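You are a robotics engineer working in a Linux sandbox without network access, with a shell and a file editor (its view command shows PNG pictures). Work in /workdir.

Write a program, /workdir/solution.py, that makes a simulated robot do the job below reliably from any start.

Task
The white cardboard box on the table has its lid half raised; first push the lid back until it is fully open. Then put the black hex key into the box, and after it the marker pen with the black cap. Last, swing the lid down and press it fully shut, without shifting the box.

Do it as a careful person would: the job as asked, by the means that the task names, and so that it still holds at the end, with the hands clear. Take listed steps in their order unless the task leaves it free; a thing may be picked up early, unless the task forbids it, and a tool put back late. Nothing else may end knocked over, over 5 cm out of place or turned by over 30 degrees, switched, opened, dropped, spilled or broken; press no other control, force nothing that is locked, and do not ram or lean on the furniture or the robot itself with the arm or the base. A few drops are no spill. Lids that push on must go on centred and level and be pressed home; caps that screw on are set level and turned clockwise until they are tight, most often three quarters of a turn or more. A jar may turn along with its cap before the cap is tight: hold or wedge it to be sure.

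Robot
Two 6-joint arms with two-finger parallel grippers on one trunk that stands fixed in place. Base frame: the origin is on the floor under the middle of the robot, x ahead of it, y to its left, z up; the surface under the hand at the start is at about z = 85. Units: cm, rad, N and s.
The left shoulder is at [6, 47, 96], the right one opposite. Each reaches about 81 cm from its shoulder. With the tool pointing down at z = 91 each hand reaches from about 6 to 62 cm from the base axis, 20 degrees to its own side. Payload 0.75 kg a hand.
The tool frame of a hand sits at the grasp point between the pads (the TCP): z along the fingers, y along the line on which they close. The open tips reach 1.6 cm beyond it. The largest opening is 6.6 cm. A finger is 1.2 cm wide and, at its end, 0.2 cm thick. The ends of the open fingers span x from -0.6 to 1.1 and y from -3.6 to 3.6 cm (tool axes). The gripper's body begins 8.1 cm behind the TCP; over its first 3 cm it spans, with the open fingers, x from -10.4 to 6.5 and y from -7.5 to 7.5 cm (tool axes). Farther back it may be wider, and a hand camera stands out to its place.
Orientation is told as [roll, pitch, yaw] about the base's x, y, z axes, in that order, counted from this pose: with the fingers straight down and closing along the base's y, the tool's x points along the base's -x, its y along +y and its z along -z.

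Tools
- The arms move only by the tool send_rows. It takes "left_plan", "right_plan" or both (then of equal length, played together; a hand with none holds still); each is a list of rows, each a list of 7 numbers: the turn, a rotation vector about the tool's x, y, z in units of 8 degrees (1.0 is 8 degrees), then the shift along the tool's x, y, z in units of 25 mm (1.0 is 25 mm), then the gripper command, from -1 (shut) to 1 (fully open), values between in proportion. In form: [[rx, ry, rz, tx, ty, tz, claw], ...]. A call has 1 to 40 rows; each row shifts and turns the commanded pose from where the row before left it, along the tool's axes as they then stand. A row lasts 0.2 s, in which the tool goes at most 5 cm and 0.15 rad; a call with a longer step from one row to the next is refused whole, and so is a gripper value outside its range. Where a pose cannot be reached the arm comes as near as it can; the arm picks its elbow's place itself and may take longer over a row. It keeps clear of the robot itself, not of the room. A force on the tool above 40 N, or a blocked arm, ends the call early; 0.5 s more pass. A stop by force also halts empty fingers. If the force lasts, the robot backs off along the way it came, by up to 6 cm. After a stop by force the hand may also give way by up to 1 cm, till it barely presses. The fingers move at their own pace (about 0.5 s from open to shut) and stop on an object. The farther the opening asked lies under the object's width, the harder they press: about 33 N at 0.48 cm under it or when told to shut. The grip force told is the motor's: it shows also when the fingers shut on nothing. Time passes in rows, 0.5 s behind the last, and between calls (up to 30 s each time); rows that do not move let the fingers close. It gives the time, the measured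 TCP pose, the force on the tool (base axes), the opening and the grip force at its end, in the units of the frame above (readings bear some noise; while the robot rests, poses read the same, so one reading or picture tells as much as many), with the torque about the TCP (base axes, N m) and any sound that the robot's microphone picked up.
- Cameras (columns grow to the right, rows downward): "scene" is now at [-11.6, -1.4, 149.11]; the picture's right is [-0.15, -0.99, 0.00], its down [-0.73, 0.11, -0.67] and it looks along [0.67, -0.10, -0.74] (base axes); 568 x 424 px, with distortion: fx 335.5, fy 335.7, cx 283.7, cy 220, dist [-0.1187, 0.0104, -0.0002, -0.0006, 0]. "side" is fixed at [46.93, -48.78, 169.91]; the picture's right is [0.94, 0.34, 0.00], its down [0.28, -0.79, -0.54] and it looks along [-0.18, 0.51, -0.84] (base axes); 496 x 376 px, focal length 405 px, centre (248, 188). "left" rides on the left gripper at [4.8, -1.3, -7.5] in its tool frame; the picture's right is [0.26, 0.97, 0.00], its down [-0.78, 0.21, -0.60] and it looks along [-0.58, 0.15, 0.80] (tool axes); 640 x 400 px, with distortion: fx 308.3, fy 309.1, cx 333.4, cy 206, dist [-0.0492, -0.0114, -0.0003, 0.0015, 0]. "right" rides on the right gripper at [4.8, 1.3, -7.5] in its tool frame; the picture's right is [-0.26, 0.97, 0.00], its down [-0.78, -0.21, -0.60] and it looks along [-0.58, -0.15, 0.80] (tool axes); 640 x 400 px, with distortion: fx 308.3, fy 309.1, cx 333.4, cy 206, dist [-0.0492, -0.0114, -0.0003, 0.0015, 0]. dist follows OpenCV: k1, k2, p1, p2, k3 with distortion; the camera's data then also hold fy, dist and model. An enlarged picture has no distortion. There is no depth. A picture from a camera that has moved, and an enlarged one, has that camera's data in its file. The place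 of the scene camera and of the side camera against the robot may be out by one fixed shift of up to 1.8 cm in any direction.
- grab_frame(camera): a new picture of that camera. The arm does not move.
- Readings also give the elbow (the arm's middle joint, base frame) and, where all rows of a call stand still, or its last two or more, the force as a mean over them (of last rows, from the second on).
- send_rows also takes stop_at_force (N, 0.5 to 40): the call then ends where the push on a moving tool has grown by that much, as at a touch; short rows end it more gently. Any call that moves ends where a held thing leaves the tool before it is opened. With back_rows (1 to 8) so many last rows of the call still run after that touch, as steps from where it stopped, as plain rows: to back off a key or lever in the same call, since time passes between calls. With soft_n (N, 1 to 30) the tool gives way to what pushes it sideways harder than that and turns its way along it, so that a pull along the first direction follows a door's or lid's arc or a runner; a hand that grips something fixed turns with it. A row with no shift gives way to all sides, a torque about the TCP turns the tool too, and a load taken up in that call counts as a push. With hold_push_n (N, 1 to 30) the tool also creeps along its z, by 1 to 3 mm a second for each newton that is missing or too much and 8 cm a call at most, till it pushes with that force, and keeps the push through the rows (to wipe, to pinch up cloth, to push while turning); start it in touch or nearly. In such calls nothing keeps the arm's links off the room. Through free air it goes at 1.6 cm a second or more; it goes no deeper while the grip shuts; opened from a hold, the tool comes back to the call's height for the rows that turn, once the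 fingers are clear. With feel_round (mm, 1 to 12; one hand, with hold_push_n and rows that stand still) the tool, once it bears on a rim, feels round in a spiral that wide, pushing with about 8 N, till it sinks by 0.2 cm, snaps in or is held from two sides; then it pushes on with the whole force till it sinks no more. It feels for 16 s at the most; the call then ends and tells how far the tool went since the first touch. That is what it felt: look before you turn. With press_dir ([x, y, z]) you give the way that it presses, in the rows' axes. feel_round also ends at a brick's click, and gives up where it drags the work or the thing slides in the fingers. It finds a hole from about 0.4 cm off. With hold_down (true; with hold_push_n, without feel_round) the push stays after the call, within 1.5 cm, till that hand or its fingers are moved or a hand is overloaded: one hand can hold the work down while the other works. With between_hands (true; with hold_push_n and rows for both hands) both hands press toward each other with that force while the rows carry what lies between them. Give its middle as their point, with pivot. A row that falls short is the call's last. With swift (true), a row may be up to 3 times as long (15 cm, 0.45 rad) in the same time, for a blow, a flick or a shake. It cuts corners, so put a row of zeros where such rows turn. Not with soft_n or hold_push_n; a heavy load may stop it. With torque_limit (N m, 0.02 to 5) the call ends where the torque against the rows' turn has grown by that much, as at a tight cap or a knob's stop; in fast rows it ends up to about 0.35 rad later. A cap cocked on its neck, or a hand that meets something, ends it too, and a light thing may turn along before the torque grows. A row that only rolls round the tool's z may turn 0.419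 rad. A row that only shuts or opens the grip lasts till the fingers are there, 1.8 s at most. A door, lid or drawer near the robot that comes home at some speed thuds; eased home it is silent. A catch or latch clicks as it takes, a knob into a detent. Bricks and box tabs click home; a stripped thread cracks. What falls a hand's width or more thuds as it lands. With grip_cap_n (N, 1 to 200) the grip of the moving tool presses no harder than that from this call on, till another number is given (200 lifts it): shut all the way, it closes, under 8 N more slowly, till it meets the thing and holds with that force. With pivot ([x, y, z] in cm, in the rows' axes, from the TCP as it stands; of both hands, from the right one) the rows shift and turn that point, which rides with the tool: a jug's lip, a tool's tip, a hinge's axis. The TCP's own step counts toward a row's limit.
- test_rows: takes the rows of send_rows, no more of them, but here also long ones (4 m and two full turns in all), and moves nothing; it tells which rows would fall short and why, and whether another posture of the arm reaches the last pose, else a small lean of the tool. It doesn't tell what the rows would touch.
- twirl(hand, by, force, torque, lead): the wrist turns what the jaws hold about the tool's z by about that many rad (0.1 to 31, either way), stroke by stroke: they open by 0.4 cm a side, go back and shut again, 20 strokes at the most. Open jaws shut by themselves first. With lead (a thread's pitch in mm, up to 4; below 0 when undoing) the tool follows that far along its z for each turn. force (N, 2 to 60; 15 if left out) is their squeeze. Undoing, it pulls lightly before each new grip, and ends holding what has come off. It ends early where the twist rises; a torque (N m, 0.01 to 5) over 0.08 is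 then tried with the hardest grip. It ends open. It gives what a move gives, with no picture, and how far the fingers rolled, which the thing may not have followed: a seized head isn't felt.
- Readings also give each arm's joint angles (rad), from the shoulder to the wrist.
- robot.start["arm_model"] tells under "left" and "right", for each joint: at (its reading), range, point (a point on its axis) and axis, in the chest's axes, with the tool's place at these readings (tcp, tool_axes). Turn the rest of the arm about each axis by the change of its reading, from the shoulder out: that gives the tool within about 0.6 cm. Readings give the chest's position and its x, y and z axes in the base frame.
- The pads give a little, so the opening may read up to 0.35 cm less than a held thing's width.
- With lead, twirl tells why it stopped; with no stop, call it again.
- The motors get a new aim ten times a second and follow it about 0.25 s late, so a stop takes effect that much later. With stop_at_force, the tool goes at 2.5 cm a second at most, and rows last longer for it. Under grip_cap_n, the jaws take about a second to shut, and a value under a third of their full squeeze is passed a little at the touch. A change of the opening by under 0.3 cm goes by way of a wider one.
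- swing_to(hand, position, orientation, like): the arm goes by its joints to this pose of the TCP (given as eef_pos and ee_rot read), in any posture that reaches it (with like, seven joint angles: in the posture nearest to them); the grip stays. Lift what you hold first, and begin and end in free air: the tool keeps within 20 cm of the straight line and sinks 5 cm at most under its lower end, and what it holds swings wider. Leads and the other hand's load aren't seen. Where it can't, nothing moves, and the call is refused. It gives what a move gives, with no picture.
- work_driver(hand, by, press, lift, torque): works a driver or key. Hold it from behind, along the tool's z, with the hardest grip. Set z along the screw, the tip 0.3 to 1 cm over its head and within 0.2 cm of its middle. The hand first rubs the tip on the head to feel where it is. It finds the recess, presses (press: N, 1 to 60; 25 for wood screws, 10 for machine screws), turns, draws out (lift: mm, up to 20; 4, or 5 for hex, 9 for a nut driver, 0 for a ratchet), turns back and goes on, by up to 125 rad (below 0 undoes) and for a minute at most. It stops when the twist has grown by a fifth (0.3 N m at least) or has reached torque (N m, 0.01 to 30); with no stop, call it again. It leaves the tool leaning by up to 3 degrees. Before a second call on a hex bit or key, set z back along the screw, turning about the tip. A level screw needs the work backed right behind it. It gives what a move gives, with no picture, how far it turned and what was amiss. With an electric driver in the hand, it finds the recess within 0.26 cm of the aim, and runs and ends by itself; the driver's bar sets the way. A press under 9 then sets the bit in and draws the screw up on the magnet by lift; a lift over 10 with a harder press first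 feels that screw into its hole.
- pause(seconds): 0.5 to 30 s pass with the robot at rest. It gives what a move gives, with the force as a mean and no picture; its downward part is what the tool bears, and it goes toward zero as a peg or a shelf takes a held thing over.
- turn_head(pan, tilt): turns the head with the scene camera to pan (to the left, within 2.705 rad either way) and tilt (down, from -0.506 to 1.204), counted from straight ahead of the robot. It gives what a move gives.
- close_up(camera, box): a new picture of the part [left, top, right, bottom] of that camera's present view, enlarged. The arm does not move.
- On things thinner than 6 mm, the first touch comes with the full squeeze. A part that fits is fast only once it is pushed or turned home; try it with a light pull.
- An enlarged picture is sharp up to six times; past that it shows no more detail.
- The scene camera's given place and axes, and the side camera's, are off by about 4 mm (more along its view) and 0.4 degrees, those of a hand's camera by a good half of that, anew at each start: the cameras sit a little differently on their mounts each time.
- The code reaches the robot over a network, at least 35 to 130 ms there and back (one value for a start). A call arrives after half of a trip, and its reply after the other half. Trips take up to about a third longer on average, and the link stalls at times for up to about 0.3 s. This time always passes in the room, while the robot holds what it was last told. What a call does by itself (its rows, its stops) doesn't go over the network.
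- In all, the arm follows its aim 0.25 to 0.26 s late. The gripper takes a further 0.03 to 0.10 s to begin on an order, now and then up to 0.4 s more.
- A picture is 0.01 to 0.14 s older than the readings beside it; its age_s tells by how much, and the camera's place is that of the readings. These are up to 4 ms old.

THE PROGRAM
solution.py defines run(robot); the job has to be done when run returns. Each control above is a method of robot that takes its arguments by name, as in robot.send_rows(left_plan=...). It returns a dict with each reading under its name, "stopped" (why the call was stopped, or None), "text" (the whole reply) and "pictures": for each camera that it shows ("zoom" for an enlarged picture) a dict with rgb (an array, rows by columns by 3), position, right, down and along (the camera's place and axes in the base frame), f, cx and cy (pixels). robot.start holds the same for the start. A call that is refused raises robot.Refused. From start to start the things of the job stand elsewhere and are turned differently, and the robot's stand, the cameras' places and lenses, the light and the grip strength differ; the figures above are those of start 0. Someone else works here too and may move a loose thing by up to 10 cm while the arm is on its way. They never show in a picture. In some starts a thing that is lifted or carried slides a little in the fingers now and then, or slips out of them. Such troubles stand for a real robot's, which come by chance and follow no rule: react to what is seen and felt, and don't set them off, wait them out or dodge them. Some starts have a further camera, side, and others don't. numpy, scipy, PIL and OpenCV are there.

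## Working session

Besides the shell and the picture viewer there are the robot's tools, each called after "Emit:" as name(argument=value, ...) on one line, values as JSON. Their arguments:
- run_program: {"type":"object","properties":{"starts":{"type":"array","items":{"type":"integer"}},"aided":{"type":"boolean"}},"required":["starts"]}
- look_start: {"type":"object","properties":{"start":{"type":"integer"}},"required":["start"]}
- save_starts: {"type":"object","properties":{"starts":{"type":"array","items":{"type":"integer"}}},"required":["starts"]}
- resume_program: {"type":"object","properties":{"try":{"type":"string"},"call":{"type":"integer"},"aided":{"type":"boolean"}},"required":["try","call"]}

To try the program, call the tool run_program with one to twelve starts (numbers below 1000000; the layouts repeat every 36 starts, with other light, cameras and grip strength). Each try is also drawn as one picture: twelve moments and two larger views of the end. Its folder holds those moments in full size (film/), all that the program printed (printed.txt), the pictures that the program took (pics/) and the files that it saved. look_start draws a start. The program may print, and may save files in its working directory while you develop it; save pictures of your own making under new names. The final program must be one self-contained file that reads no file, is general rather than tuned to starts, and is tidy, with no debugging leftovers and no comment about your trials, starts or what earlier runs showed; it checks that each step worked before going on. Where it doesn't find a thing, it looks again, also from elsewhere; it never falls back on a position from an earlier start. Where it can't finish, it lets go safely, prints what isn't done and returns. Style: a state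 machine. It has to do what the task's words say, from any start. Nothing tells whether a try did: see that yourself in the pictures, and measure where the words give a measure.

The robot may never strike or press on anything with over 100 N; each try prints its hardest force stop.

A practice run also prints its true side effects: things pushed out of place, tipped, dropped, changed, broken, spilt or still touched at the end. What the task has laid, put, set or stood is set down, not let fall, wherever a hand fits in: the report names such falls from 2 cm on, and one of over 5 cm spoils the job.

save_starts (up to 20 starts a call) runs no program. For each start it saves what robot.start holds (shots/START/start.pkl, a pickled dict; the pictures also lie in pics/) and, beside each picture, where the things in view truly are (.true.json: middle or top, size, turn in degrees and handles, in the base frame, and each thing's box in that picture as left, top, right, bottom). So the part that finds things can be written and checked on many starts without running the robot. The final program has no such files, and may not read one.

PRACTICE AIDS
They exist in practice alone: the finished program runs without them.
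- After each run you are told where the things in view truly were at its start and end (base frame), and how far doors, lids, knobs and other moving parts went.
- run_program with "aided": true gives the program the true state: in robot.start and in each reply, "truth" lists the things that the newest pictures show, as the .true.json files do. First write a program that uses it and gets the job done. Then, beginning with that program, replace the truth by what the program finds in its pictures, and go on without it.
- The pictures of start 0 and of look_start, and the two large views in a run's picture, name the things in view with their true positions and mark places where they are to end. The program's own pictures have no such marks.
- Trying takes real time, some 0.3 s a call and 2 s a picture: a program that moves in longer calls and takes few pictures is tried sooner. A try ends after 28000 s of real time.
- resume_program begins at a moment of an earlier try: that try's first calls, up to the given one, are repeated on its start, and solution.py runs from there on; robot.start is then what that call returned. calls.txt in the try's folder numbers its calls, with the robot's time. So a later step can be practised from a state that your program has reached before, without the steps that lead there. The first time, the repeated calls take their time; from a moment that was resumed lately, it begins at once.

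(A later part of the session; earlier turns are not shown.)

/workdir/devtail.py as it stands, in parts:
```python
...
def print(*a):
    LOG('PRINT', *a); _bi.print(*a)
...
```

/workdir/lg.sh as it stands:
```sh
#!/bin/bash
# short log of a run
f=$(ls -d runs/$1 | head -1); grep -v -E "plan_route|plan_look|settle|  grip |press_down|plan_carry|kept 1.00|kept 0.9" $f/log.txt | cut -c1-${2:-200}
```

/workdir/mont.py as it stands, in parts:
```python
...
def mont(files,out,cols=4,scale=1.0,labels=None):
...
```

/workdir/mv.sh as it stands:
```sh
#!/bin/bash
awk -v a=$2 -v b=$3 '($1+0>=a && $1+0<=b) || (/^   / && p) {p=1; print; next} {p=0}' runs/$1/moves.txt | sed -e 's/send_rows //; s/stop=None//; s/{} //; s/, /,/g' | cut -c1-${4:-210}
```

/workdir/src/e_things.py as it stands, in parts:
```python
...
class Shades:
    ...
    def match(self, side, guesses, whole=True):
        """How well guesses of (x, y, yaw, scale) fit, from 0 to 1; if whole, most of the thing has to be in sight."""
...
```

```bash
cd /workdir; bash lg.sh 027_start13 170 | head -120
```

```text
[  0     0s] start ========== cpu 0
[  5     7s] survey ========== cpu 0
[  7     7s]   measure_box box [39.57  9.22] yaw 200.5 lid 74.9 | err [-0.73  0.02] 0.5 true lid 74.9 q 0.77 cam [ 0.   0.  -0.   0.  -0.  -0.8] (0.7s)
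[  8     7s]   find marker pen [ 33.61 -51.96] yaw 120 side 1 sc 1.00 | err [-0.99  0.94] 1 z 85.9 (0.6s)
[  9     7s]   find hex key [ 43.08 -26.08] yaw 237 side 1 sc 1.00 | err [-0.92  0.58] -0 z 85.2 (0.9s)
[  9     7s] next_action marker pen [ 33.61 -51.96] yaw 120 side 1 sc 1.00 | err [-0.99  0.94] 1 z 85.9 ; hex key [ 43.08 -26.08] yaw 237 side 1 sc 1.00 | err [-0.92  0.5
[  9     7s]   plan hex key lid 150 r cost 2.14 grip [0.45 0.23 0.07 0.38] spot [36.61  9.55] (1.9s)
[  9     7s]   plan marker pen lid 150 r cost 2.76 grip [ 0.21 -0.4  -0.09  1.1 ] spot [38.83  9.35] (11.7s)
[  9     7s] open_lid ========== cpu 17
[  9     7s]   plan_stroke left to 135 cost 0.31 open 0.0 n [ 1.13  0.33 -0.41  6.5   7.68  0.01  0.01 -0.02  0.03] (1.8s)
[ 17    35s]   learn left saw [ 0.35 -0.11 -3.11] [-0.76  0.42 -0.29] sd [0.25 0.18 0.13] [0.06 0.09 0.07] total [ 0.39 -0.05 -3.01] [-0.74  0.39  0.  ] (0.0s)
[ 23    44s]   learn left saw [ 0.45  0.16 -0.02] [ 0.11 -0.24 -0.29] sd [0.26 0.19 0.14] [0.07 0.11 0.08] total [ 1.16 -0.3  -2.77] [-0.67  0.26  0.  ] (0.0s)
[ 23    44s]   calibrate q 0.78 seen 0.84 (7.0s)
[ 46    75s] survey ========== cpu 28
[ 55    86s]   measure_box box [39.59  9.19] yaw 200.6 lid 150.2 | err [-0.71 -0.01] 0.6 true lid 150.0 q 0.77 cam [-0.  0.  0. -0.  0. -0.] (0.7s)
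[ 56    86s]   find marker pen [ 33.64 -51.96] yaw 120 side 1 sc 1.00 | err [-0.96  0.94] 1 z 85.9 (0.5s)
[ 57    86s]   find hex key [ 43.1  -26.12] yaw 237 side 1 sc 1.00 | err [-0.9   0.53] 0 z 85.2 (0.9s)
[ 57    86s] next_action marker pen [ 33.64 -51.96] yaw 120 side 1 sc 1.00 | err [-0.96  0.94] 1 z 85.9 ; hex key [ 43.1  -26.12] yaw 237 side 1 sc 1.00 | err [-0.9   0.5
[ 57    86s]   plan hex key lid 150 r cost 2.24 grip [0.6  0.15 0.05 1.61] spot [36.55  8.77] (1.8s)
[ 57    86s] fetch ========== cpu 34
[ 66   103s]   learn right saw [ 1.75 -2.97  1.47] [-0.89 -0.08 -0.27] sd [0.28 0.21 0.13] [0.08 0.11 0.07] total [ 1.59 -2.77  1.33] [-0.83 -0.03  0.  ] (0.0s)
[ 71   110s]   learn right saw [-0.42 -0.34  0.05] [-0.07  0.19 -0.09] sd [0.24 0.18 0.13] [0.07 0.09 0.06] total [ 1.39 -2.77  1.59] [-0.87  0.09  0.  ] (0.0s)
[ 71   110s]   calibrate q 0.75 seen 0.97 (7.6s)
[ 78   124s]   look_for hex key [ 43.24 -26.51] yaw 236 side 1 sc 1.00 | err [-0.77  0.15] -1 z 85.2 (0.2s)
[ 85   134s]   find_again hex key [ 43.17 -26.65] yaw 238 side 1 sc 0.99 | err [-0.83  0.  ] 1 z 85.2 (0.0s)
[ 85   134s]   line_up [ 0.03 -0.02  0.    0.03] (0.1s)
[ 90   141s]   height right -0.01 (0.0s)
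[ 94   146s]   watch_load marks 4423 (0.0s)
[100   150s] set_down ========== cpu 45
[137   178s]   kept 0.43 0.18
[137   178s] PRINT SET_DOWN: the thing in the right hand has slipped
[137   178s] recover ========== cpu 50
[137   178s]   plan_laying [[37.7818189598037, -23.00669305943306, 86.6, -1.4399478499303002, 0.0, 0.0], [36.60754024115911, -14.083629152291163, 99.5, -1.439947849930300
[160   221s]   height right 0.43 (0.0s)
[164   226s] survey ========== cpu 51
[175   238s]   measure_box box [39.43  6.61] yaw 214.0 lid 150.7 | err [-0.87  0.21] 0.0 true lid 150.0 q 0.80 cam [-0.  0. -0. -0. -0. -0.] (1.2s)
[176   238s]   find marker pen [ 33.64 -52.03] yaw 120 side 1 sc 1.00 | err [-0.96  0.87] 1 z 85.9 (0.5s)
[177   238s]   find hex key [ 37.33 -21.78] yaw 95 side 1 sc 1.00 | err [-0.91  0.46] -1 z 85.2 (0.6s)
[177   238s] next_action marker pen [ 33.64 -52.03] yaw 120 side 1 sc 1.00 | err [-0.96  0.87] 1 z 85.9 ; hex key [ 37.33 -21.78] yaw 95 side 1 sc 1.00 | err [-0.91  0.46
[177   238s]   plan hex key lid 150 r cost 1.45 grip [ 0.62 -0.32  0.    1.13] spot [36.99  5.57] (3.7s)
[177   238s] fetch ========== cpu 60
[190   264s]   learn right saw [0.5  0.3  0.69] [-0.29  0.22  0.26] sd [0.29 0.26 0.14] [0.12 0.14 0.08] total [ 1.01 -2.25  2.48] [-1.06  0.21  0.  ] (0.0s)
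[190   264s]   calibrate q 0.73 seen 0.92 (4.1s)
[203   287s]   look_for hex key [ 37.43 -21.95] yaw 95 side 1 sc 0.93 | err [-0.81  0.29] -1 z 85.2 (0.1s)
[210   297s]   find_again hex key [ 37.55 -22.29] yaw 95 side 1 sc 0.95 | err [-0.69 -0.05] -1 z 85.2 (0.0s)
[210   297s]   line_up [0.09 0.01 0.   0.  ] (0.0s)
[215   304s]   height right 0.12 (0.0s)
[219   309s]   watch_load marks 1098 (0.0s)
[225   314s] set_down ========== cpu 67
[298   377s]   look_for hex key [36.49  5.37] yaw 27 side 1 sc 0.91 | err [-0.71 -0.35] -0 z 85.6 (0.2s)
[298   377s] PRINT The hex key lies in the box.
[298   377s] survey ========== cpu 74
[309   392s]   measure_box box [39.29  6.76] yaw 213.3 lid 150.7 | err [-0.81  0.26] 0.3 true lid 150.0 q 0.81 cam [-0.  0. -0.  0. -0. -0.] (1.2s)
[310   392s]   find marker pen [ 33.61 -51.96] yaw 120 side 1 sc 1.00 | err [-0.99  0.94] 1 z 85.9 (0.6s)
[310   392s] next_action marker pen [ 33.61 -51.96] yaw 120 side 1 sc 1.00 | err [-0.99  0.94] 1 z 85.9
[310   392s]   plan marker pen lid 150 r cost 1.75 grip [ 0.05 -0.39  0.05  1.12] spot [39.08  5.75] (1.9s)
[310   392s] fetch ========== cpu 81
[322   413s]   learn right saw [-0.1   0.24  0.06] [-0.12  0.27  0.26] sd [0.27 0.25 0.13] [0.11 0.12 0.07] total [ 0.98 -2.    2.72] [-1.14  0.34  0.  ] (0.0s)
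[322   413s]   calibrate q 0.75 seen 0.91 (4.1s)
[335   436s]   look_for marker pen [ 33.83 -52.35] yaw 119 side 1 sc 0.98 | err [-0.77  0.55] -0 z 85.9 (0.1s)
[342   446s]   find_again marker pen [ 34.02 -52.26] yaw 117 side 1 sc 0.91 | err [-0.58  0.64] -2 z 85.9 (0.0s)
[342   446s]   line_up [ 0.06  0.03  0.   -0.04] (0.1s)
[347   453s]   height right 0.30 (0.0s)
[351   458s]   watch_load marks 633 (0.0s)
[357   462s] set_down ========== cpu 88
[431   525s]   look_for marker pen [39.55  5.23] yaw 31 side 1 sc 0.87 | err [-0.65 -0.17] 1 z 86.2 (0.2s)
[431   525s] PRINT The marker pen lies in the box.
[431   525s] survey ========== cpu 97
[442   540s]   measure_box box [39.3   6.79] yaw 213.4 lid 150.8 | err [-0.9   0.19] 0.4 true lid 150.0 q 0.81 cam [-0.  0. -0.  0. -0. -0.] (1.1s)
[442   540s] next_action 
[442   540s] close_lid ========== cpu 101
[442   540s]   plan_stroke right to 65 cost 0.45 open 0.0 n [ 1.92 -0.26  0.82  8.6   8.21  0.07  0.07 -0.09  0.1 ] (1.9s)
[450   555s]   learn right saw [-0.29  0.11  0.29] [ 0.35  0.37 -0.74] sd [0.18 0.16 0.12] [0.07 0.08 0.09] total [ 0.34 -2.77  0.92] [-0.9   0.57  0.  ] (0.0s)
[450   555s]   calibrate q 0.80 seen 0.84 (4.0s)
[478   594s] survey ========== cpu 109
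[487   606s]   measure_box box [39.52  6.72] yaw 214.3 lid 4.4 | err [-0.78  0.22] 0.3 true lid 5.3 q 0.68 cam [-0.  0. -0. -0. -0. -0.] (1.2s)
[487   606s] next_action 
[487   606s] close_lid ========== cpu 112
[487   606s]   plan_stroke left to 0 cost 0.28 open 0.0 n [ 0.63  0.06 -0.14 -0.    9.2  -0.01  0.    0.08  0.  ] (1.2s)
[502   630s] TEXT heard: thud
[506   635s] survey ========== cpu 115
[515   645s]   measure_box box [39.45  6.72] yaw 214.4 lid 0.1 | err [-0.85  0.22] 0.4 true lid -0.0 q 0.62 cam [-0.  0. -0. -0. -0. -0.] (0.6s)
[515   645s] next_action 
[515   645s] finish ========== cpu 117
[515   645s] recover ========== cpu 117
[515   645s] PRINT Done: key and pen are in the box, its lid is shut.
```

```bash
cd /workdir && cat > t22.py <<'EOF'
# when did the box move, and the lid angle then
import re,glob,sys,numpy as np
for f in sorted(sum([glob.glob(f'runs/{p}*/moves.txt') for p in sys.argv[1:]],[])):
    last=None; out=[]
    for l in open(f):
        m=re.match(r'(\d+) ([\d.]+) (\w+) (\w+) .* p=(\[.*?\]|None) .*lid=(\S+) box=(\[.*?\])',l)
        if not m: continue
        c=np.array(eval(m[7]))
        if last is not None and np.linalg.norm(c-last)>0.15: out.append(f'{m[1]}:{m[4][0]} {(c-last).round(1)} lid {m[6]}')
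        if last is None or np.linalg.norm(c-last)>0.15: last=c
    print(f.split('/')[1],' | '.join(out))
EOF
python t22.py 027; python t18.py 027
```

```text
027_start13 139:r [ 0.  -0.6  0. ] lid 150.0 | 140:r [ 0.  -1.1  0. ] lid 150.0 | 141:r [ 0.1 -0.3  0. ] lid 150.0 | 142:r [ 0.  -0.4  0. ] lid 150.0 | 143:r [-0.1 -0.2  0. ] lid 150.0 | 144:r [ 0.1 -0.3  0.4] lid 150.0 | 145:r [ 0.2 -0.3  0.4] lid 150.0 | 146:r [ 0.1 -0.2  0.1] lid 150.0 | 148:r [ 0.1 -0.1  0.1] lid 150.0 | 149:r [-0.3  0.5 -0.6] lid 150.0 | 150:r [-0.2  0.1 -0.3] lid 150.0 | 285:r [-0.2  0.2 -0.1] lid 150.0 | 464:r [0.2 0.  0. ] lid 134.6
027_start20 424:l [ 0.2 -0.2  0. ] lid -0.0 | 425:l [-0.3  0.3  0. ] lid -0.0
027_start6 59:r [1.1 0.8 0. ] lid 73.1 | 60:r [6.2 5.2 0. ] lid 68.6 | 631:l [ 0.2 -0.2  0. ] lid -0.0 | 632:l [-0.2  0.1  0. ] lid -0.0
027_start7 
027_start13 key r 93 75s g 30 o 0.47 0.45 0.45 first [ 0.1 -1.3  1.4] last [ 0.9 -1.5  1.8] maxstep 0.2 
027_start13 key r 218 50s g 30 o 0.47 0.47 0.47 first [ 0.2 -1.6  1.8] last [ 0.  -2.4  1.2] maxstep 0.3 
027_start13 pen r 350 51s g 29 o 1.56 1.56 1.56 first [ 2.4 -0.4  2.3] last [ 3.  -0.9  1.5] maxstep 0.2 
027_start20 key r 47 21s g 29 o 0.47 0.47 0.47 first [1.7 1.6 2. ] last [1.6 1.7 2. ] maxstep 0.2 
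027_start20 key r 188 30s g 30 o 0.47 0.47 0.47 first [-0.2  1.5  1.5] last [0.1 1.5 1.3] maxstep 0.1 
027_start20 pen r 292 31s g 29 o 1.56 1.56 1.56 first [-0.5  0.1  0.8] last [-0.2 -0.1  0.6] maxstep 0.2 
027_start6 key r 82 40s g 22 o 0.44 0.44 0.44 first [0.6 4.4 2. ] last [0.6 4.5 2. ] maxstep 0.2 
027_start6 key r 229 25s g 22 o 0.44 0.44 0.44 first [-0.3 -4.3  2.1] last [-0.4 -4.4  2. ] maxstep 0.2 
027_start6 key l 316 47s g 22 o 0.5 0.5 0.5 first [2.8 1.2 2.3] last [2.3 1.5 2.3] maxstep 0.2 
027_start6 pen r 421 35s g 22 o 1.57 1.57 1.57 first [-0.3 -0.   0.7] last [ 0.3 -0.3  0.5] maxstep 0.2 
027_start6 pen l 512 29s g 22 o 1.57 1.57 1.57 first [ 0.6 -0.1  1.4] last [0.6 0.1 1.3] maxstep 0.1 
027_start7 key r 45 29s g 23 o 0.49 0.42 0.42 first [-0.5  1.6  1.6] last [-0.2  1.6  0.8] maxstep 0.7 
027_start7 key l 193 33s g 24 o 0.46 0.42 0.42 first [ 3.1 -3.3  3.8] last [ 2.8 -3.   3.4] maxstep 0.2 
027_start7 pen r 283 34s g 22 o 1.6 1.56 1.56 first [-0.4 -0.2  0.8] last [ 0.1 -0.1  1. ] maxstep 0.2 
027_start7 pen l 378 37s g 23 o 1.56 1.56 1.56 first [-0.2  1.5  2.4] last [-1.6  1.2  2.7] maxstep 0.4 
```

```bash
cd /workdir && bash mv.sh 027_start6 55 63 200; bash lg.sh 027_start6 150 | sed -n 1,50p; grep -E "kept" runs/027_start13/log.txt | sed -n 1,42p | awk '{printf "%s %s/%s | ", $1, $(NF-1), $NF}'
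```

```text
55 113.2 right rows=3 p=[36.45,-8.33,111.63] r=[0.496,0.564,-1.293] F=[9.3,13.2,4.7] o=6.59 g=0.2  lid=74.9 box=[41.3,6.2,89.3] key=[54.9,-5.9,85.2] pen=[46.6,-32.7,85.9]
56 114.7 right rows=4 p=[36.71,-11.56,109.41] r=[0.25,0.64,-1.684] F=[10.5,12.2,4.6] o=6.59 g=0.1  lid=74.9 box=[41.3,6.2,89.3] key=[54.9,-5.9,85.2] pen=[46.6,-32.7,85.9]
57 116.3 right rows=5 p=[40.64,-10.51,104.07] r=[0.112,0.583,-1.743] F=[-14.1,-9.7,-6.8] o=6.59 g=0.0  lid=74.9 box=[41.3,6.2,89.3] key=[54.9,-5.9,85.2] pen=[46.6,-32.7,85.9]
58 118.1 right rows=6 p=[45.91,-8.77,97.03] r=[-0.031,0.492,-1.773] F=[-15.9,-11.0,-5.2] o=6.59 g=0.1  lid=74.9 box=[41.3,6.2,89.3] key=[54.9,-5.9,85.2] pen=[46.6,-32.7,85.9]
59 118.1 grab_frame right rows=0 {'camera': 'right'} p=None r=None F=None o=None g=None  lid=73.1 box=[42.4,7.0,89.3] key=[54.9,-5.9,85.2] pen=[46.6,-32.7,85.9]
60 122.8 right rows=4 p=[46.02,-8.72,97.07] r=[-0.035,0.496,-1.773] F=[-11.0,-7.3,-2.0] o=2.5 g=0.0  lid=68.6 box=[48.6,12.2,89.3] key=[54.9,-5.9,85.2] pen=[46.6,-32.7,85.9]
61 124.3 right rows=3 p=[44.05,-11.23,98.87] r=[-0.024,0.534,-1.775] F=[16.0,10.8,2.0] o=2.5 g=0.0  lid=68.6 box=[48.6,12.2,89.3] key=[54.9,-5.9,85.2] pen=[46.6,-32.7,85.9]
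62 125.7 right rows=4 p=[42.2,-14.01,103.5] r=[0.019,0.616,-1.754] F=[14.9,10.1,2.0] o=2.5 g=0.0  lid=68.6 box=[48.6,12.2,89.3] key=[54.9,-5.9,85.2] pen=[46.6,-32.7,85.9]
63 126.8 right rows=2 p=[40.7,-15.76,105.63] r=[0.047,0.653,-1.745] F=[13.2,9.8,3.3] o=2.5 g=0.1  lid=68.6 box=[48.6,12.2,89.3] key=[54.9,-5.9,85.2] pen=[46.6,-32.7,85.9]
[  0     0s] start ========== cpu 0
[  7    11s] survey ========== cpu 0
[  9    11s]   measure_box box [42.42  7.46] yaw 267.9 lid 74.9 | err [1.12 1.26] -0.1 true lid 74.9 q 0.86 cam [-0.   -0.    0.   -0.   -0.    0.27] 
[ 10    11s]   find marker pen [ 47.61 -31.46] yaw 91 side 1 sc 0.98 | err [1.01 1.24] -2 z 85.9 (0.6s)
[ 11    11s]   find None (1.8s)
[ 11    11s] next_action marker pen [ 47.61 -31.46] yaw 91 side 1 sc 0.98 | err [1.01 1.24] -2 z 85.9
[ 11    11s] search ========== cpu 5
[ 20    28s]   learn left saw [ 1.48 -1.46  0.53] [ 0.96  1.61 -0.71] sd [0.2  0.25 0.13] [0.08 0.08 0.06] total [ 1.35 -1.34  0.51] [0.98 1.6  0.  ] 
[ 20    28s]   calibrate q 0.75 seen 0.89 (4.3s)
[ 31    48s]   look_for hex key [56.04 -2.49] yaw 165 side 1 sc 0.99 | err [0.76 1.91] -1 z 85.2 (0.3s)
[ 31    48s] survey ========== cpu 11
[ 41    61s]   measure_box box [42.42  7.45] yaw 267.9 lid 74.8 | err [1.12 1.25] -0.1 true lid 74.9 q 0.86 cam [ 0. -0.  0.  0.  0.  0.] (0.6s)
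[ 42    61s]   find marker pen [ 47.67 -31.43] yaw 93 side 1 sc 0.98 | err [1.07 1.27] -0 z 85.9 (0.6s)
[ 43    61s]   find None (1.6s)
[ 43    61s] next_action marker pen [ 47.67 -31.43] yaw 93 side 1 sc 0.98 | err [1.07 1.27] -0 z 85.9 ; hex key [56.04 -2.49] yaw 165 side 1 sc 0.99 |
[ 43    61s]   plan hex key lid 150 r cost 4.64 grip [0.65 0.6  0.11 3.64] spot [42.64  9.82] (18.9s)
[ 43    61s]   plan hex key lid 75 r'r cost 4.81 grip [0.78 0.48 0.01 2.5 ] spot [ 47.93 -13.74] (18.8s)
[ 43    61s] fetch ========== cpu 54
[ 52   106s]   learn right saw [ 2.71  3.45 -0.93] [1.5  1.25 0.31] sd [0.21 0.25 0.14] [0.09 0.09 0.06] total [ 2.61  3.08 -1.04] [1.36 1.24 0.  ] (0
[ 52   106s]   calibrate q 0.83 seen 0.90 (3.6s)
[ 59   118s]   look_for hex key [56.34 -3.45] yaw 166 side 1 sc 1.00 | err [1.06 0.95] -0 z 85.2 (0.2s)
[ 70   134s]   find_again hex key [56.63 -3.37] yaw 166 side 1 sc 1.00 | err [1.36 1.02] -0 z 85.2 (0.0s)
[ 70   134s]   line_up [ 0.28 -0.07  0.    0.01] (0.1s)
[ 79   146s]   height right -0.14 (0.0s)
[ 83   150s]   watch_load marks 911 (0.0s)
[ 89   155s] set_down ========== cpu 62
[108   168s] PRINT SET_DOWN: the box seems to have been moved
[108   168s] recover ========== cpu 64
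[135   191s]   height right -0.27 (0.0s)
[139   197s] survey ========== cpu 65
[153   214s]   measure_box box [49.76 13.5 ] yaw 263.9 lid 68.7 | err [1.16 1.3 ] -0.1 true lid 68.6 q 0.84 cam [ 0.  0. -0.  0.  0. -0.] (0.6s)
[154   214s]   find marker pen [ 47.56 -31.41] yaw 91 side 1 sc 0.99 | err [0.96 1.29] -2 z 85.9 (0.5s)
[155   214s]   find hex key [55.98 -3.12] yaw 164 side 1 sc 1.00 | err [0.98 1.28] -1 z 85.2 (0.8s)
[155   214s] next_action marker pen [ 47.56 -31.41] yaw 91 side 1 sc 0.99 | err [0.96 1.29] -2 z 85.9 ; hex key [55.98 -3.12] yaw 164 side 1 sc 1.00 |
[155   214s]   plan hex key lid 150 rl cost 4.46 grip [0.54 0.3  0.09 3.67] spot [43.59 -1.72] (16.6s)
[155   214s]   plan hex key lid 69 r'l cost 4.18 grip [0.82 0.39 0.08 3.71] spot [43.6 -1.6] (14.5s)
[155   214s]   plan marker pen lid 150 rl cost 2.68 grip [0.75 0.1  0.01 1.53] spot [40.77 -4.31] (6.5s)
[155   214s] open_lid ========== cpu 107
[155   214s]   plan_stroke left to 135 cost 0.34 open 0.0 n [-1.83  0.53 -0.22 -8.3   7.97 -0.17  0.05 -0.1  -0.01] (1.6s)
[163   257s]   learn left saw [-0.23 -0.5   0.28] [ 0.37 -0.38 -0.18] sd [0.14 0.21 0.12] [0.07 0.04 0.07] total [ 1.42 -1.41  0.66] [1.25 1.32 0.  ] 
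[163   257s]   calibrate q 0.81 seen 0.90 (3.6s)
[187   291s] survey ========== cpu 115
[196   301s]   measure_box box [49.8 13.5] yaw 264.1 lid 150.2 | err [1.2 1.3] 0.1 true lid 150.0 q 0.81 cam [ 0.  0. -0. -0. -0. -0.] (1.2s)
[197   301s]   find marker pen [ 47.57 -31.46] yaw 91 side 1 sc 0.99 | err [0.97 1.24] -2 z 85.9 (0.6s)
[198   301s]   find hex key [55.99 -3.08] yaw 165 side 1 sc 1.00 | err [0.99 1.32] -0 z 85.2 (0.9s)
[198   301s] next_action marker pen [ 47.57 -31.46] yaw 91 side 1 sc 0.99 | err [0.97 1.24] -2 z 85.9 ; hex key [55.99 -3.08] yaw 165 side 1 sc 1.00 |
[198   301s]   plan hex key lid 150 rl cost 4.28 grip [0.62 0.4  0.08 3.39] spot [43.7  -1.47] (19.2s)
[198   301s] fetch ========== cpu 139
[208   340s]   look_for hex key [55.75 -3.51] yaw 164 side 1 sc 1.00 | err [0.75 0.89] -1 z 85.2 (0.3s)
[217   354s]   find_again hex key [56.06 -3.49] yaw 165 side 1 sc 1.00 | err [1.05 0.91] 0 z 85.2 (0.0s)
[ 1.00/0.99 | [ 1.00/0.75 | [100 1.00/0.73 | [102 1.00/0.73 | [104 1.00/0.72 | [106 1.00/0.71 | [108 1.00/0.70 | [110 1.00/0.71 | [112 1.00/0.71 | [114 1.00/0.72 | [116 1.00/0.70 | [118 1.00/0.71 | [120 1.00/0.70 | [122 1.00/0.73 | [125 1.00/0.73 | [127 1.00/0.72 | [129 1.00/0.71 | [131 1.00/0.70 | [133 1.00/0.69 | [135 1.00/0.65 | [137 0.43/0.18 | [221 1.00/0.76 | [223 1.00/0.67 | [225 1.00/0.66 | [227 1.00/0.75 | [229 1.00/0.84 | [231 1.00/0.90 | [233 1.00/0.89 | [235 1.00/0.90 | [237 1.00/0.89 | [239 1.00/0.87 | [241 1.00/0.88 | [243 1.00/0.90 | [245 1.00/0.92 | [247 1.00/0.92 | [249 1.00/0.93 | [251 1.00/0.95 | [253 1.00/0.94 | [255 1.00/0.95 | [257 1.00/0.74 | [259 1.00/0.61 | [261 1.00/0.58 | 
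```

```bash
cd /workdir && ls runs/027_start13/pics | sed -n 1,70p | tr '\n' ' '; cat mont.py; bash mv.sh 027_start13 88 142 130 | grep -v grab_frame
```

```text
000_left.json 000_left.png 000_right.json 000_right.png 000_scene.json 000_scene.png 000_side.json 000_side.png 007_scene.json 007_scene.png 008_zoom.json 008_zoom.png 009_zoom.json 009_zoom.png 010_zoom.json 010_zoom.png 019_scene.json 019_scene.png 020_left.json 020_left.png 026_scene.json 026_scene.png 027_left.json 027_left.png 034_scene.json 034_scene.png 065_scene.json 065_scene.png 066_zoom.json 066_zoom.png 067_zoom.json 067_zoom.png 068_zoom.json 068_zoom.png 078_scene.json 078_scene.png 079_right.json 079_right.png 084_scene.json 084_scene.png 085_right.json 085_right.png 094_right.json 094_right.png 102_right.json 102_right.png 112_right.json 112_right.png 114_right.json 114_right.png 117_right.json 117_right.png 119_right.json 119_right.png 121_right.json 121_right.png 123_right.json 123_right.png 125_right.json 125_right.png 128_right.json 128_right.png 130_right.json 130_right.png 132_right.json 132_right.png 134_right.json 134_right.png 136_right.json 136_right.png import sys,cv2,numpy as np
def mont(files,out,cols=4,scale=1.0,labels=None):
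    ims=[]
    for i,f in enumerate(files):
        im=cv2.imread(f) if isinstance(f,str) else f
        if im is None: im=np.zeros((100,100,3),np.uint8)
        im=cv2.resize(im,None,fx=scale,fy=scale,interpolation=cv2.INTER_AREA if scale<1 else cv2.INTER_CUBIC)
        if labels: cv2.putText(im,str(labels[i]),(5,20),0,0.7,(0,0,255),2)
        ims.append(im)
    h=max(i.shape[0] for i in ims); w=max(i.shape[1] for i in ims)
    rows=(len(ims)+cols-1)//cols
    M=np.zeros((rows*h,cols*w,3),np.uint8)
    for i,im in enumerate(ims):
        M[i//cols*h:i//cols*h+im.shape[0],i%cols*w:i%cols*w+im.shape[1]]=im
    cv2.imwrite(out,M)
88 137.3 right rows=2 p=[43.93,-26.81,87.87] r=[-0.018,-0.138,0.969] F=[2.0,0.2,6.7] o=2.51 g=0.1  lid=150.0 box=[40.3,9.2,89.3] k
89 138.1 right rows=1 p=[43.83,-26.72,87.27] r=[-0.01,-0.14,0.968] F=[2.7,2.1,6.0] o=2.51 g=0.0  lid=150.0 box=[40.3,9.2,89.3] key
90 141.1 right rows=12 {'hold_push_n': 2.0} p=[43.89,-26.71,86.75] r=[-0.01,-0.141,0.968] F=[3.4,2.4,8.1] o=2.51 g=0.0  lid=150.0 
91 142.7 right rows=4 p=[43.72,-26.58,86.7] r=[-0.007,-0.143,0.967] F=[1.1,0.6,9.1] o=1.25 g=0.7  lid=150.0 box=[40.3,9.2,89.3] ke
92 144.3 right rows=5 {'hold_push_n': 2.0} p=[43.72,-26.58,86.71] r=[-0.007,-0.143,0.967] F=[-0.9,1.1,6.4] o=1.24 g=1.8  lid=150.0
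93 145.9 right rows=4 p=[43.71,-26.61,86.69] r=[-0.009,-0.141,0.968] F=[-0.2,1.9,7.6] o=0.47 g=30.2  lid=150.0 box=[40.3,9.2,89.3]
95 147.3 right rows=3 p=[43.37,-27.15,86.77] r=[-0.002,-0.112,0.972] F=[-1.9,0.3,-8.9] o=0.47 g=30.2  lid=150.0 box=[40.3,9.2,89.3
97 149.0 right rows=5 p=[43.87,-26.99,89.84] r=[-0.018,-0.135,0.965] F=[-1.4,0.6,-9.7] o=0.47 g=29.6  lid=150.0 box=[40.3,9.2,89.3
99 150.2 right rows=2 p=[43.84,-26.98,91.34] r=[-0.014,-0.134,0.96] F=[-0.7,-0.6,-9.3] o=0.47 g=30.1  lid=150.0 box=[40.3,9.2,89.3
101 154.2 right rows=3 p=[44.1,-23.09,93.42] r=[-0.098,-0.251,0.972] F=[11.3,5.9,-2.6] o=0.47 g=29.9  lid=150.0 box=[40.3,9.2,89.3
103 155.3 right rows=2 p=[44.18,-20.39,94.63] r=[-0.154,-0.335,0.982] F=[12.7,7.1,-0.4] o=0.47 g=30.1  lid=150.0 box=[40.3,9.2,89.
105 156.7 right rows=3 p=[43.81,-17.03,98.03] r=[-0.162,-0.386,0.885] F=[-4.8,-5.9,-8.0] o=0.47 g=30.1  lid=150.0 box=[40.3,9.2,89
107 158.0 right rows=3 p=[43.6,-13.64,101.69] r=[-0.143,-0.431,0.776] F=[-10.1,-12.8,-5.7] o=0.47 g=29.9  lid=150.0 box=[40.3,9.2,
109 159.3 right rows=3 p=[43.51,-9.92,103.72] r=[-0.131,-0.464,0.682] F=[-11.6,-15.1,-6.7] o=0.47 g=29.7  lid=150.0 box=[40.3,9.2,
111 160.7 right rows=3 p=[43.4,-6.54,107.03] r=[-0.107,-0.511,0.567] F=[-12.3,-17.5,-8.5] o=0.47 g=30.7  lid=150.0 box=[40.3,9.2,8
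113 161.8 right rows=2 p=[43.32,-4.26,108.81] r=[-0.085,-0.539,0.503] F=[-12.2,-19.8,-11.2] o=0.47 g=29.6  lid=150.0 box=[40.3,9.2
115 163.2 right rows=3 p=[41.58,-0.37,107.12] r=[-0.007,-0.596,0.478] F=[2.7,3.6,7.7] o=0.47 g=29.9  lid=150.0 box=[40.3,9.2,89.3]
117 164.6 right rows=3 p=[39.43,3.37,104.45] r=[0.084,-0.623,0.443] F=[1.4,3.3,7.5] o=0.47 g=30.4  lid=150.0 box=[40.3,9.2,89.3] k
119 165.7 right rows=2 p=[38.23,5.8,102.65] r=[0.125,-0.642,0.429] F=[-6.8,-13.0,-1.0] o=0.47 g=30.6  lid=150.0 box=[40.3,9.2,89.3
121 166.9 right rows=2 p=[36.91,8.43,101.86] r=[0.204,-0.683,0.401] F=[-4.0,-8.8,0.7] o=0.47 g=29.8  lid=150.0 box=[40.3,9.2,89.3]
124 170.0 right rows=3 p=[36.81,8.53,99.83] r=[0.173,-0.651,0.415] F=[-9.9,-23.6,-6.1] o=0.47 g=30.5  lid=150.0 box=[40.3,9.2,89.3
126 171.3 right rows=3 p=[36.8,8.52,98.5] r=[0.135,-0.609,0.434] F=[-11.1,-23.7,-5.4] o=0.47 g=30.0  lid=150.0 box=[40.3,9.2,89.3]
128 172.9 right rows=3 p=[36.87,8.45,96.85] r=[0.112,-0.572,0.438] F=[-10.2,-22.9,-4.3] o=0.47 g=30.0  lid=150.0 box=[40.3,9.2,89.
130 174.2 right rows=3 p=[36.93,8.38,95.29] r=[0.079,-0.537,0.45] F=[-12.7,-25.2,-4.6] o=0.47 g=30.6  lid=150.0 box=[40.3,9.2,89.3
132 175.5 right rows=3 p=[36.91,8.43,93.76] r=[0.05,-0.504,0.457] F=[-12.0,-25.5,-4.7] o=0.47 g=30.3  lid=150.0 box=[40.3,9.2,89.3
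134 176.9 right rows=3 p=[36.95,8.48,92.12] r=[0.03,-0.464,0.468] F=[-12.4,-26.7,-2.9] o=0.47 g=30.0  lid=150.0 box=[40.3,9.2,89.3
136 178.2 right rows=3 p=[36.94,8.32,90.67] r=[-0.002,-0.426,0.471] F=[-11.9,-28.1,-3.9] o=0.47 g=30.2  lid=150.0 box=[40.3,9.2,89
138 180.7 right rows=3 p=[38.26,6.96,89.77] r=[-0.014,-0.391,0.476] F=[15.0,31.1,-1.6] o=0.47 g=30.1  lid=150.0 box=[40.3,9.2,89.3
139 182.3 right rows=5 p=[39.57,5.59,94.16] r=[0.017,-0.414,0.464] F=[13.3,25.1,0.0] o=0.47 g=29.8  lid=150.0 box=[40.3,8.6,89.3] 
140 183.3 right rows=2 p=[40.67,4.44,94.98] r=[0.017,-0.405,0.475] F=[11.9,21.2,-1.4] o=0.47 g=29.5  lid=150.0 box=[40.3,7.5,89.3]
141 184.5 right rows=3 p=[40.61,2.79,95.58] r=[0.082,-0.351,0.26] F=[15.6,26.1,1.1] o=0.47 g=30.4  lid=150.0 box=[40.4,7.2,89.3] k
142 185.8 right rows=3 p=[40.48,0.69,96.0] r=[0.127,-0.286,0.036] F=[15.6,24.9,1.1] o=0.47 g=30.0  lid=150.0 box=[40.4,6.8,89.3] k
```

```bash
cd /workdir && ls runs/027_start13/pics | grep right.png | sed -n 5,32p | tr '\n' ' '; python - <<'EOF'
from mont import *
import glob
fs=sorted(glob.glob('runs/027_start13/pics/*_right.png'))
sel=[fs[5],fs[7],fs[24],fs[26]]
mont(sel,'v/a.png',2,0.8,[f.split('/')[-1] for f in sel])
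EOF
```

```text
102_right.png 112_right.png 114_right.png 117_right.png 119_right.png 121_right.png 123_right.png 125_right.png 128_right.png 130_right.png 132_right.png 134_right.png 136_right.png 138_right.png 140_right.png 143_right.png 146_right.png 148_right.png 150_right.png 152_right.png 154_right.png 157_right.png 159_right.png 218_right.png 232_right.png 240_right.png 249_right.png 252_right.png 
```

View /workdir/v/a.png

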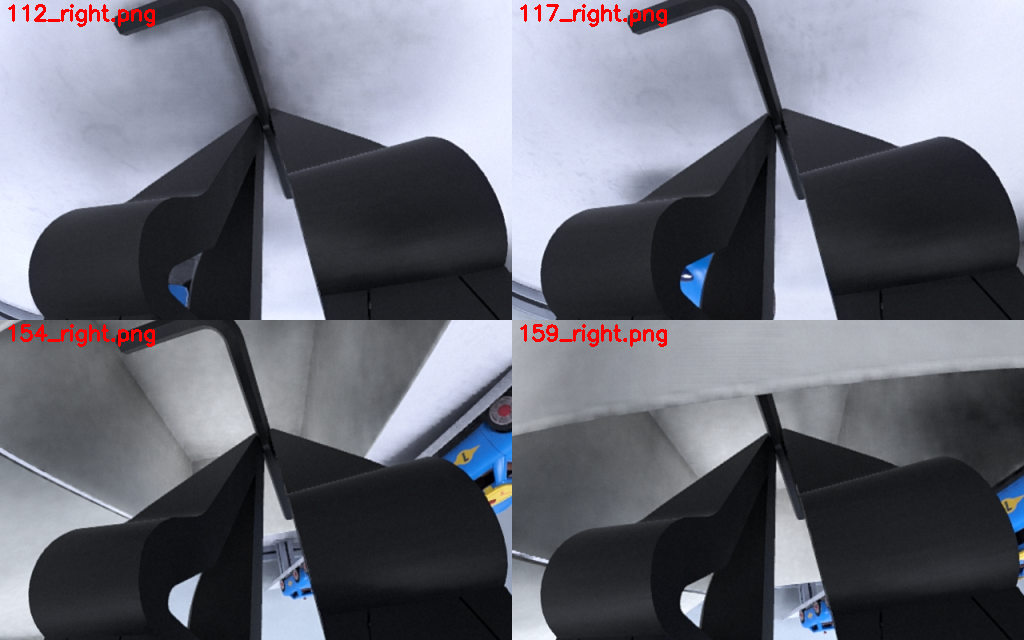

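```bash
cd /workdir && cat src/d_fit.py
```

```text
class Evidence:
    """What a picture says about the box: its edges, and where the warm grey of card shows."""

    BINS, NO_SAY = 8, 0.3

    def __init__(self, view, expected=None):
        self.view = view
        self.light, self.warm, redness = view.tones(0.8)
        light, warm, redness = view.tones(2.0)
        clipped = grow(cv2.blur(view.rgb.max(axis=2), (3, 3)) >= 250, 1)
        bright = np.percentile(light[view.valid], 90)
        self.blind = grow(self.light < bright - 1.15, 3) | grow(~view.valid, 2)
        plain = ~self.blind & ~clipped & (light > bright - 0.6)
        plain &= np.abs(redness - np.median(redness[plain] if plain.any() else redness)) < 0.08
        around = plain if expected is None else plain & ~grow(expected.silhouette(view), 12)
        around = around if around.sum() > 500 else plain
        cool = np.percentile(warm[around], 45) if around.any() else 0.0
        neutral = np.abs(redness - np.median(redness[around] if around.any() else redness)) < 0.1
        card = np.clip((warm - cool - 0.025) / 0.04, 0, 1) * np.clip((cool + 0.3 - warm) / 0.05, 0, 1)
        self.card = np.where(self.blind, 0.4, np.where(clipped, 0.1, card * neutral)).astype(np.float32)
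        self.warm = cv2.GaussianBlur(self.warm, (0, 0), 1.0)
        self._edges = {}

    @staticmethod
    def strength(light_slope, warm_slope):
        slope = np.sqrt(light_slope ** 2 + (1.5 * warm_slope) ** 2)
        return slope ** 2 / (slope ** 2 + 0.018 ** 2)

    def edges(self, spread):
        """Edge strength for each direction of the normal, spread over some pixels."""
        if spread not in self._edges:
            slopes = [cv2.Sobel(image, cv2.CV_32F, *order, scale=0.125)
                      for image in (self.light, self.warm) for order in ((1, 0), (0, 1))]
            maps = []
            for angle in np.arange(self.BINS) * np.pi / self.BINS:
                c, s = np.cos(angle), np.sin(angle)
                across = self.strength(c * slopes[0] + s * slopes[1], c * slopes[2] + s * slopes[3])
                aligned = (c * slopes[0] + s * slopes[1]) ** 2 / (slopes[0] ** 2 + slopes[1] ** 2 + 1e-9)
                edge = cv2.GaussianBlur(np.where(self.blind, 0, across * aligned ** 3).astype(np.float32), (0, 0), 0.8)
                edge = cv2.dilate(edge, cv2.getStructuringElement(cv2.MORPH_ELLIPSE, (2 * spread + 1,) * 2))
                maps.append(np.where(self.blind, self.NO_SAY, cv2.GaussianBlur(edge, (0, 0), 0.6 * spread)))
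            self._edges[spread] = np.array(maps, np.float32)
        return self._edges[spread]

    def template(self, box, view, spacing):
        """Box-frame points to test a pose with: on visible edges, on the card and just off it."""
        points, directions = box.outline(spacing, view)
        grid = np.array(list(itertools.product((0.12, 0.37, 0.63, 0.88), (0.2, 0.8))))
        on_card = np.vstack([corner + grid @ (first, second) for corner, first, second in box.panels()[:6]])
        eye = box.to_local(view.position)
        side = unit(np.cross(directions, points - eye))
        off_card = np.vstack([points + 1.2 * side, points - 1.2 * side])
        off_card = off_card[box.hides(2 * off_card - eye, eye) == 0]
        return points, directions, on_card, off_card

    def _along_edges(self, points, directions, to_pixels, spread):
        view, pixels = self.view, to_pixels(points)
        along = to_pixels(points + 0.3 * directions) - pixels
        bins = np.rint(np.arctan2(along[..., 0], -along[..., 1]) * self.BINS / np.pi).astype(int) % self.BINS
        u = np.clip(np.rint(pixels[..., 0]), 0, view.width - 1).astype(int)
        v = np.clip(np.rint(pixels[..., 1]), 0, view.height - 1).astype(int)
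        return np.where(view.inside(pixels), self.edges(spread)[bins, v, u], self.NO_SAY)

    def score(self, template, to_pixels, spread):
        """Rates many like poses at once; to_pixels maps box-frame points to (pose, point, 2) pixels."""
        points, directions, on_card, off_card = template
        on = self.view.lookup(self.card, to_pixels(on_card), 0.4).mean(axis=1)
        off = self.view.lookup(self.card, to_pixels(off_card), 0.4).mean(axis=1) if len(off_card) else 0.4
        return self._along_edges(points, directions, to_pixels, spread).mean(axis=1) + 0.5 * (on - off)

    def support(self, box, view):
        """Rates a pose against unlike ones: the length of edge that bears it out, each stretch counted once."""
        def to_pixels(points):
            return view.project(box.to_world(points))[None]

        template = self.template(box, view, 1.0)
        pixels = to_pixels(template[0]) * length(box.origin - view.position) / view.f
        crowding = np.maximum(1 - length(pixels - pixels.swapaxes(0, 1)), 0).sum(axis=0)
        edges = (self._along_edges(*template[:2], to_pixels, 1)[0] - self.NO_SAY) / crowding
        return 0.5 * self.score(template, to_pixels, 1)[0] + edges.sum() / 80


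class Fit:
    """A box and a camera correction that explain a picture.

    The ten numbers are changes of the box's x, y, yaw and lid, then the camera's turn and shift.
    """

    def __init__(self, evidence, box, sigma, pivot=None):
        self.evidence, self.prior, self.sigma = evidence, box, np.maximum(np.array(sigma, float), 1e-5)
        self.pivot = evidence.view.position if pivot is None else pivot
        self.change, self.covariance = np.zeros(10), np.diag(self.sigma ** 2)
        self.quality, self.seen = 0.0, 0.0

    def at(self, change):
        box = Box(*(self.prior.origin[:2] + change[:2]), self.prior.yaw + change[2], self.prior.lid + change[3])
        return box, self.evidence.view.moved(change[4:], self.pivot)

    @property
    def box(self):
        return self.at(self.change)[0]

    @property
    def view(self):
        return self.at(self.change)[1]

    def _pixels(self, changes, points, lid):
        """Pixels of box-frame points (made for this lid angle) under each of many changes."""
        view = self.evidence.view
        local = np.broadcast_to(points, (len(changes),) + points.shape).copy()
        on_lid = self.prior.lid_gaps(points, lid) < self.prior.wall_gaps(points)
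        swing = about(-AHEAD, self.prior.lid + changes[:, 3] - lid)
        local[:, on_lid] = (points[on_lid] - Box.HINGE) @ swing.transpose(0, 2, 1) + Box.HINGE
        origin = self.prior.origin + changes[:, :3] * (1, 1, 0) - changes[:, 7:] - self.pivot
        world = Frame(origin, about(UP, self.prior.yaw + changes[:, 2])).to_world(local)
        return view.project(world @ rot(changes[:, 4:7]) + self.pivot)

    def search(self, spreads=(7, 7, 4, 4, 2, 2), count=1500):
        """Cross-entropy search over the prior."""
        mean, cover = self.change, np.diag(self.sigma ** 2)
        for step, spread in enumerate(spreads):
            box, view = self.at(mean)
            template = self.evidence.template(box, view, 2.0)
            changes = RANDOM.multivariate_normal(mean, cover, count * (4 if step == 0 else 1))
            score = self.evidence.score(template, lambda points: self._pixels(changes, points, box.lid), spread)
            score -= 0.004 * ((changes / self.sigma) ** 2).sum(axis=1)
            best = changes[np.argsort(-score)[:50]]
            mean, cover = best[:20].mean(axis=0), 1.5 * np.cov(best.T) + np.diag((0.02 * self.sigma) ** 2)
        self.change = mean
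        return self

    def _profiles(self, reach):
        """Visible edge points with their normals and the edge strength along those."""
        box, view = self.at(self.change)
        points, directions = box.outline(0.6, view)
        pixels = view.project(box.to_world(points))
        along = view.project(box.to_world(points + 0.3 * directions)) - pixels
        keep = (length(along) > 0.3) & (view.lookup(self.evidence.blind, pixels, True) == 0)
        self.seen = keep.sum() / max(len(keep), 1)
        points, pixels, along = points[keep], pixels[keep], unit(along[keep])
        if len(points) < 20:
            return None
        normals = along[:, ::-1] * (-1, 1)
        steps = np.arange(-reach - 0.5, reach + 0.75, 0.5)
        lines = pixels[:, None] + steps[None, :, None] * normals[:, None]
        light, warm = (sum(sample(image, lines + k * along[:, None]) for k in (-3, -1.5, 0, 1.5, 3)) / 5
                       for image in (self.evidence.light, self.evidence.warm))
        light, warm = light[:, 2:] - light[:, :-2], warm[:, 2:] - warm[:, :-2]
        slope = np.hypot(light, 1.5 * warm)
        peak = np.zeros_like(slope, bool)
        peak[:, 1:-1] = (slope[:, 1:-1] >= slope[:, :-2]) & (slope[:, 1:-1] > slope[:, 2:])
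        peak &= view.lookup(self.evidence.blind, lines[:, 1:-1], True) == 0
        return points, pixels, normals, steps[1:-1], self.evidence.strength(light, warm) * peak

    def refine(self, widths=(5, 4, 3, 2.5, 2, 1.5, 1.5, 1.2)):
        """Pulls the model's edges onto the picture's."""
        for width in widths:
            found = self._profiles(int(3 * width))
            if found is None:
                self.quality = 0.0
                return self
            points, pixels, normals, steps, strength = found
            pull = strength * np.exp(-0.5 * (steps / width) ** 2)
            weight, miss = pull.max(axis=1), steps[pull.argmax(axis=1)]
            nudged = self._pixels(self.change + 1e-4 * np.eye(10), points, self.box.lid)
            slopes = np.einsum("kni,ni->nk", nudged - pixels, normals) / 1e-4
            normal = slopes.T @ (weight[:, None] * slopes) / 4 + np.diag(self.sigma ** -2)
            self.change = self.change + np.linalg.solve(normal, slopes.T @ (weight * miss) / 4 - self.change / self.sigma ** 2)
        self.quality = weight.mean()
        self.covariance = np.linalg.inv(normal)
        return self

    def polished(self, hops=40):
        """The best of many fits refined from near this one, since an edge may have latched onto its neighbour."""
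        best = self.refine()
        for _ in range(hops):
            other = copy.copy(best)
            other.change = RANDOM.multivariate_normal(best.change, best.covariance * RANDOM.uniform(4, 22) ** 2)
            best = max(best, other.refine((3, 2.5, 2, 1.5, 1.2)), key=lambda fit: fit.quality - 0.003 * fit.surprise)
        return best

    @property
    def surprise(self):
        return ((self.change / self.sigma) ** 2).sum()

    def rating(self):
        return 0.5 * self.quality + self.evidence.support(*self.at(self.change)) - 0.004 * self.surprise


def scan_for_box(evidence, lids):
    """The likeliest poses of the box anywhere on the table, best first."""
    view, found = evidence.view, []
    xs, ys = np.meshgrid(np.arange(18, 80, 1.5), np.arange(-60, 60, 1.5))
    cells = np.c_[xs.ravel(), ys.ravel(), np.full(xs.size, TABLE)]
    probes = np.array(list(itertools.product((-3, 3), (-3, 3), (2, 7))))
    card = view.lookup(evidence.card, view.project(cells[:, None] + probes)).mean(axis=1)
    cells = cells[card > min(0.55, 0.8 * card.max())]
    blocks = np.floor(cells[:, :2] / 15).astype(int)
    for block in np.unique(blocks, axis=0):
        places = cells[(blocks == block).all(axis=1)]
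        for lid, yaw in itertools.product(lids, np.radians(np.arange(0, 360, 8))):
            box = Box(*places.mean(axis=0)[:2], yaw, lid)
            score = evidence.score(evidence.template(box, view, 2.5),
                                   lambda points: view.project(points @ box.axes.T + places[:, None]), 3)
            found.append((score.max(), Box(*places[score.argmax(), :2], yaw, lid)))
    kept = []
    for _, box in sorted(found, key=lambda item: -item[0]):
        if all(np.linalg.norm(box.origin - other.origin) > 4 or abs(wrap(box.yaw - other.yaw)) > 0.3
               or box.lid != other.lid for other in kept):
            kept.append(box)
    return kept[:5]


def find_box(view, last, lids):
    """The best fit of the box to a scene picture, or None; where it was last is favoured."""
    def fitted(box, room):
        sigma = room * np.array([0.5, 0.5, 0.03, 0.04, 0.0015, 0.0015, 0.0015, 0, 0, 0.1])
        return Fit(evidence, box, sigma).search((3, 2, 1), 400).refine((3, 2, 1.5, 1.2, 1, 1))

    def with_likeliest_lid(box):
        swung = (box.with_lid(lid) for lid in np.radians(np.arange(0, 154, 3)))
        return max(swung, key=lambda other: evidence.support(other, view))

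    def rating(fit):
        return fit.rating() + 0.12 * (last is not None and fit.box.apart(last) < 1.0)

    evidence = Evidence(view)
    fits = [fitted(box, 2.7) for box in scan_for_box(evidence, lids)]
    if last is not None:
        fits += [fitted(last, 1.2), fitted(with_likeliest_lid(last), 1.2)]
    if fits:
        fits.append(fitted(with_likeliest_lid(max(fits, key=rating).box), 1.2))
    return max(fits, key=rating, default=None)
```

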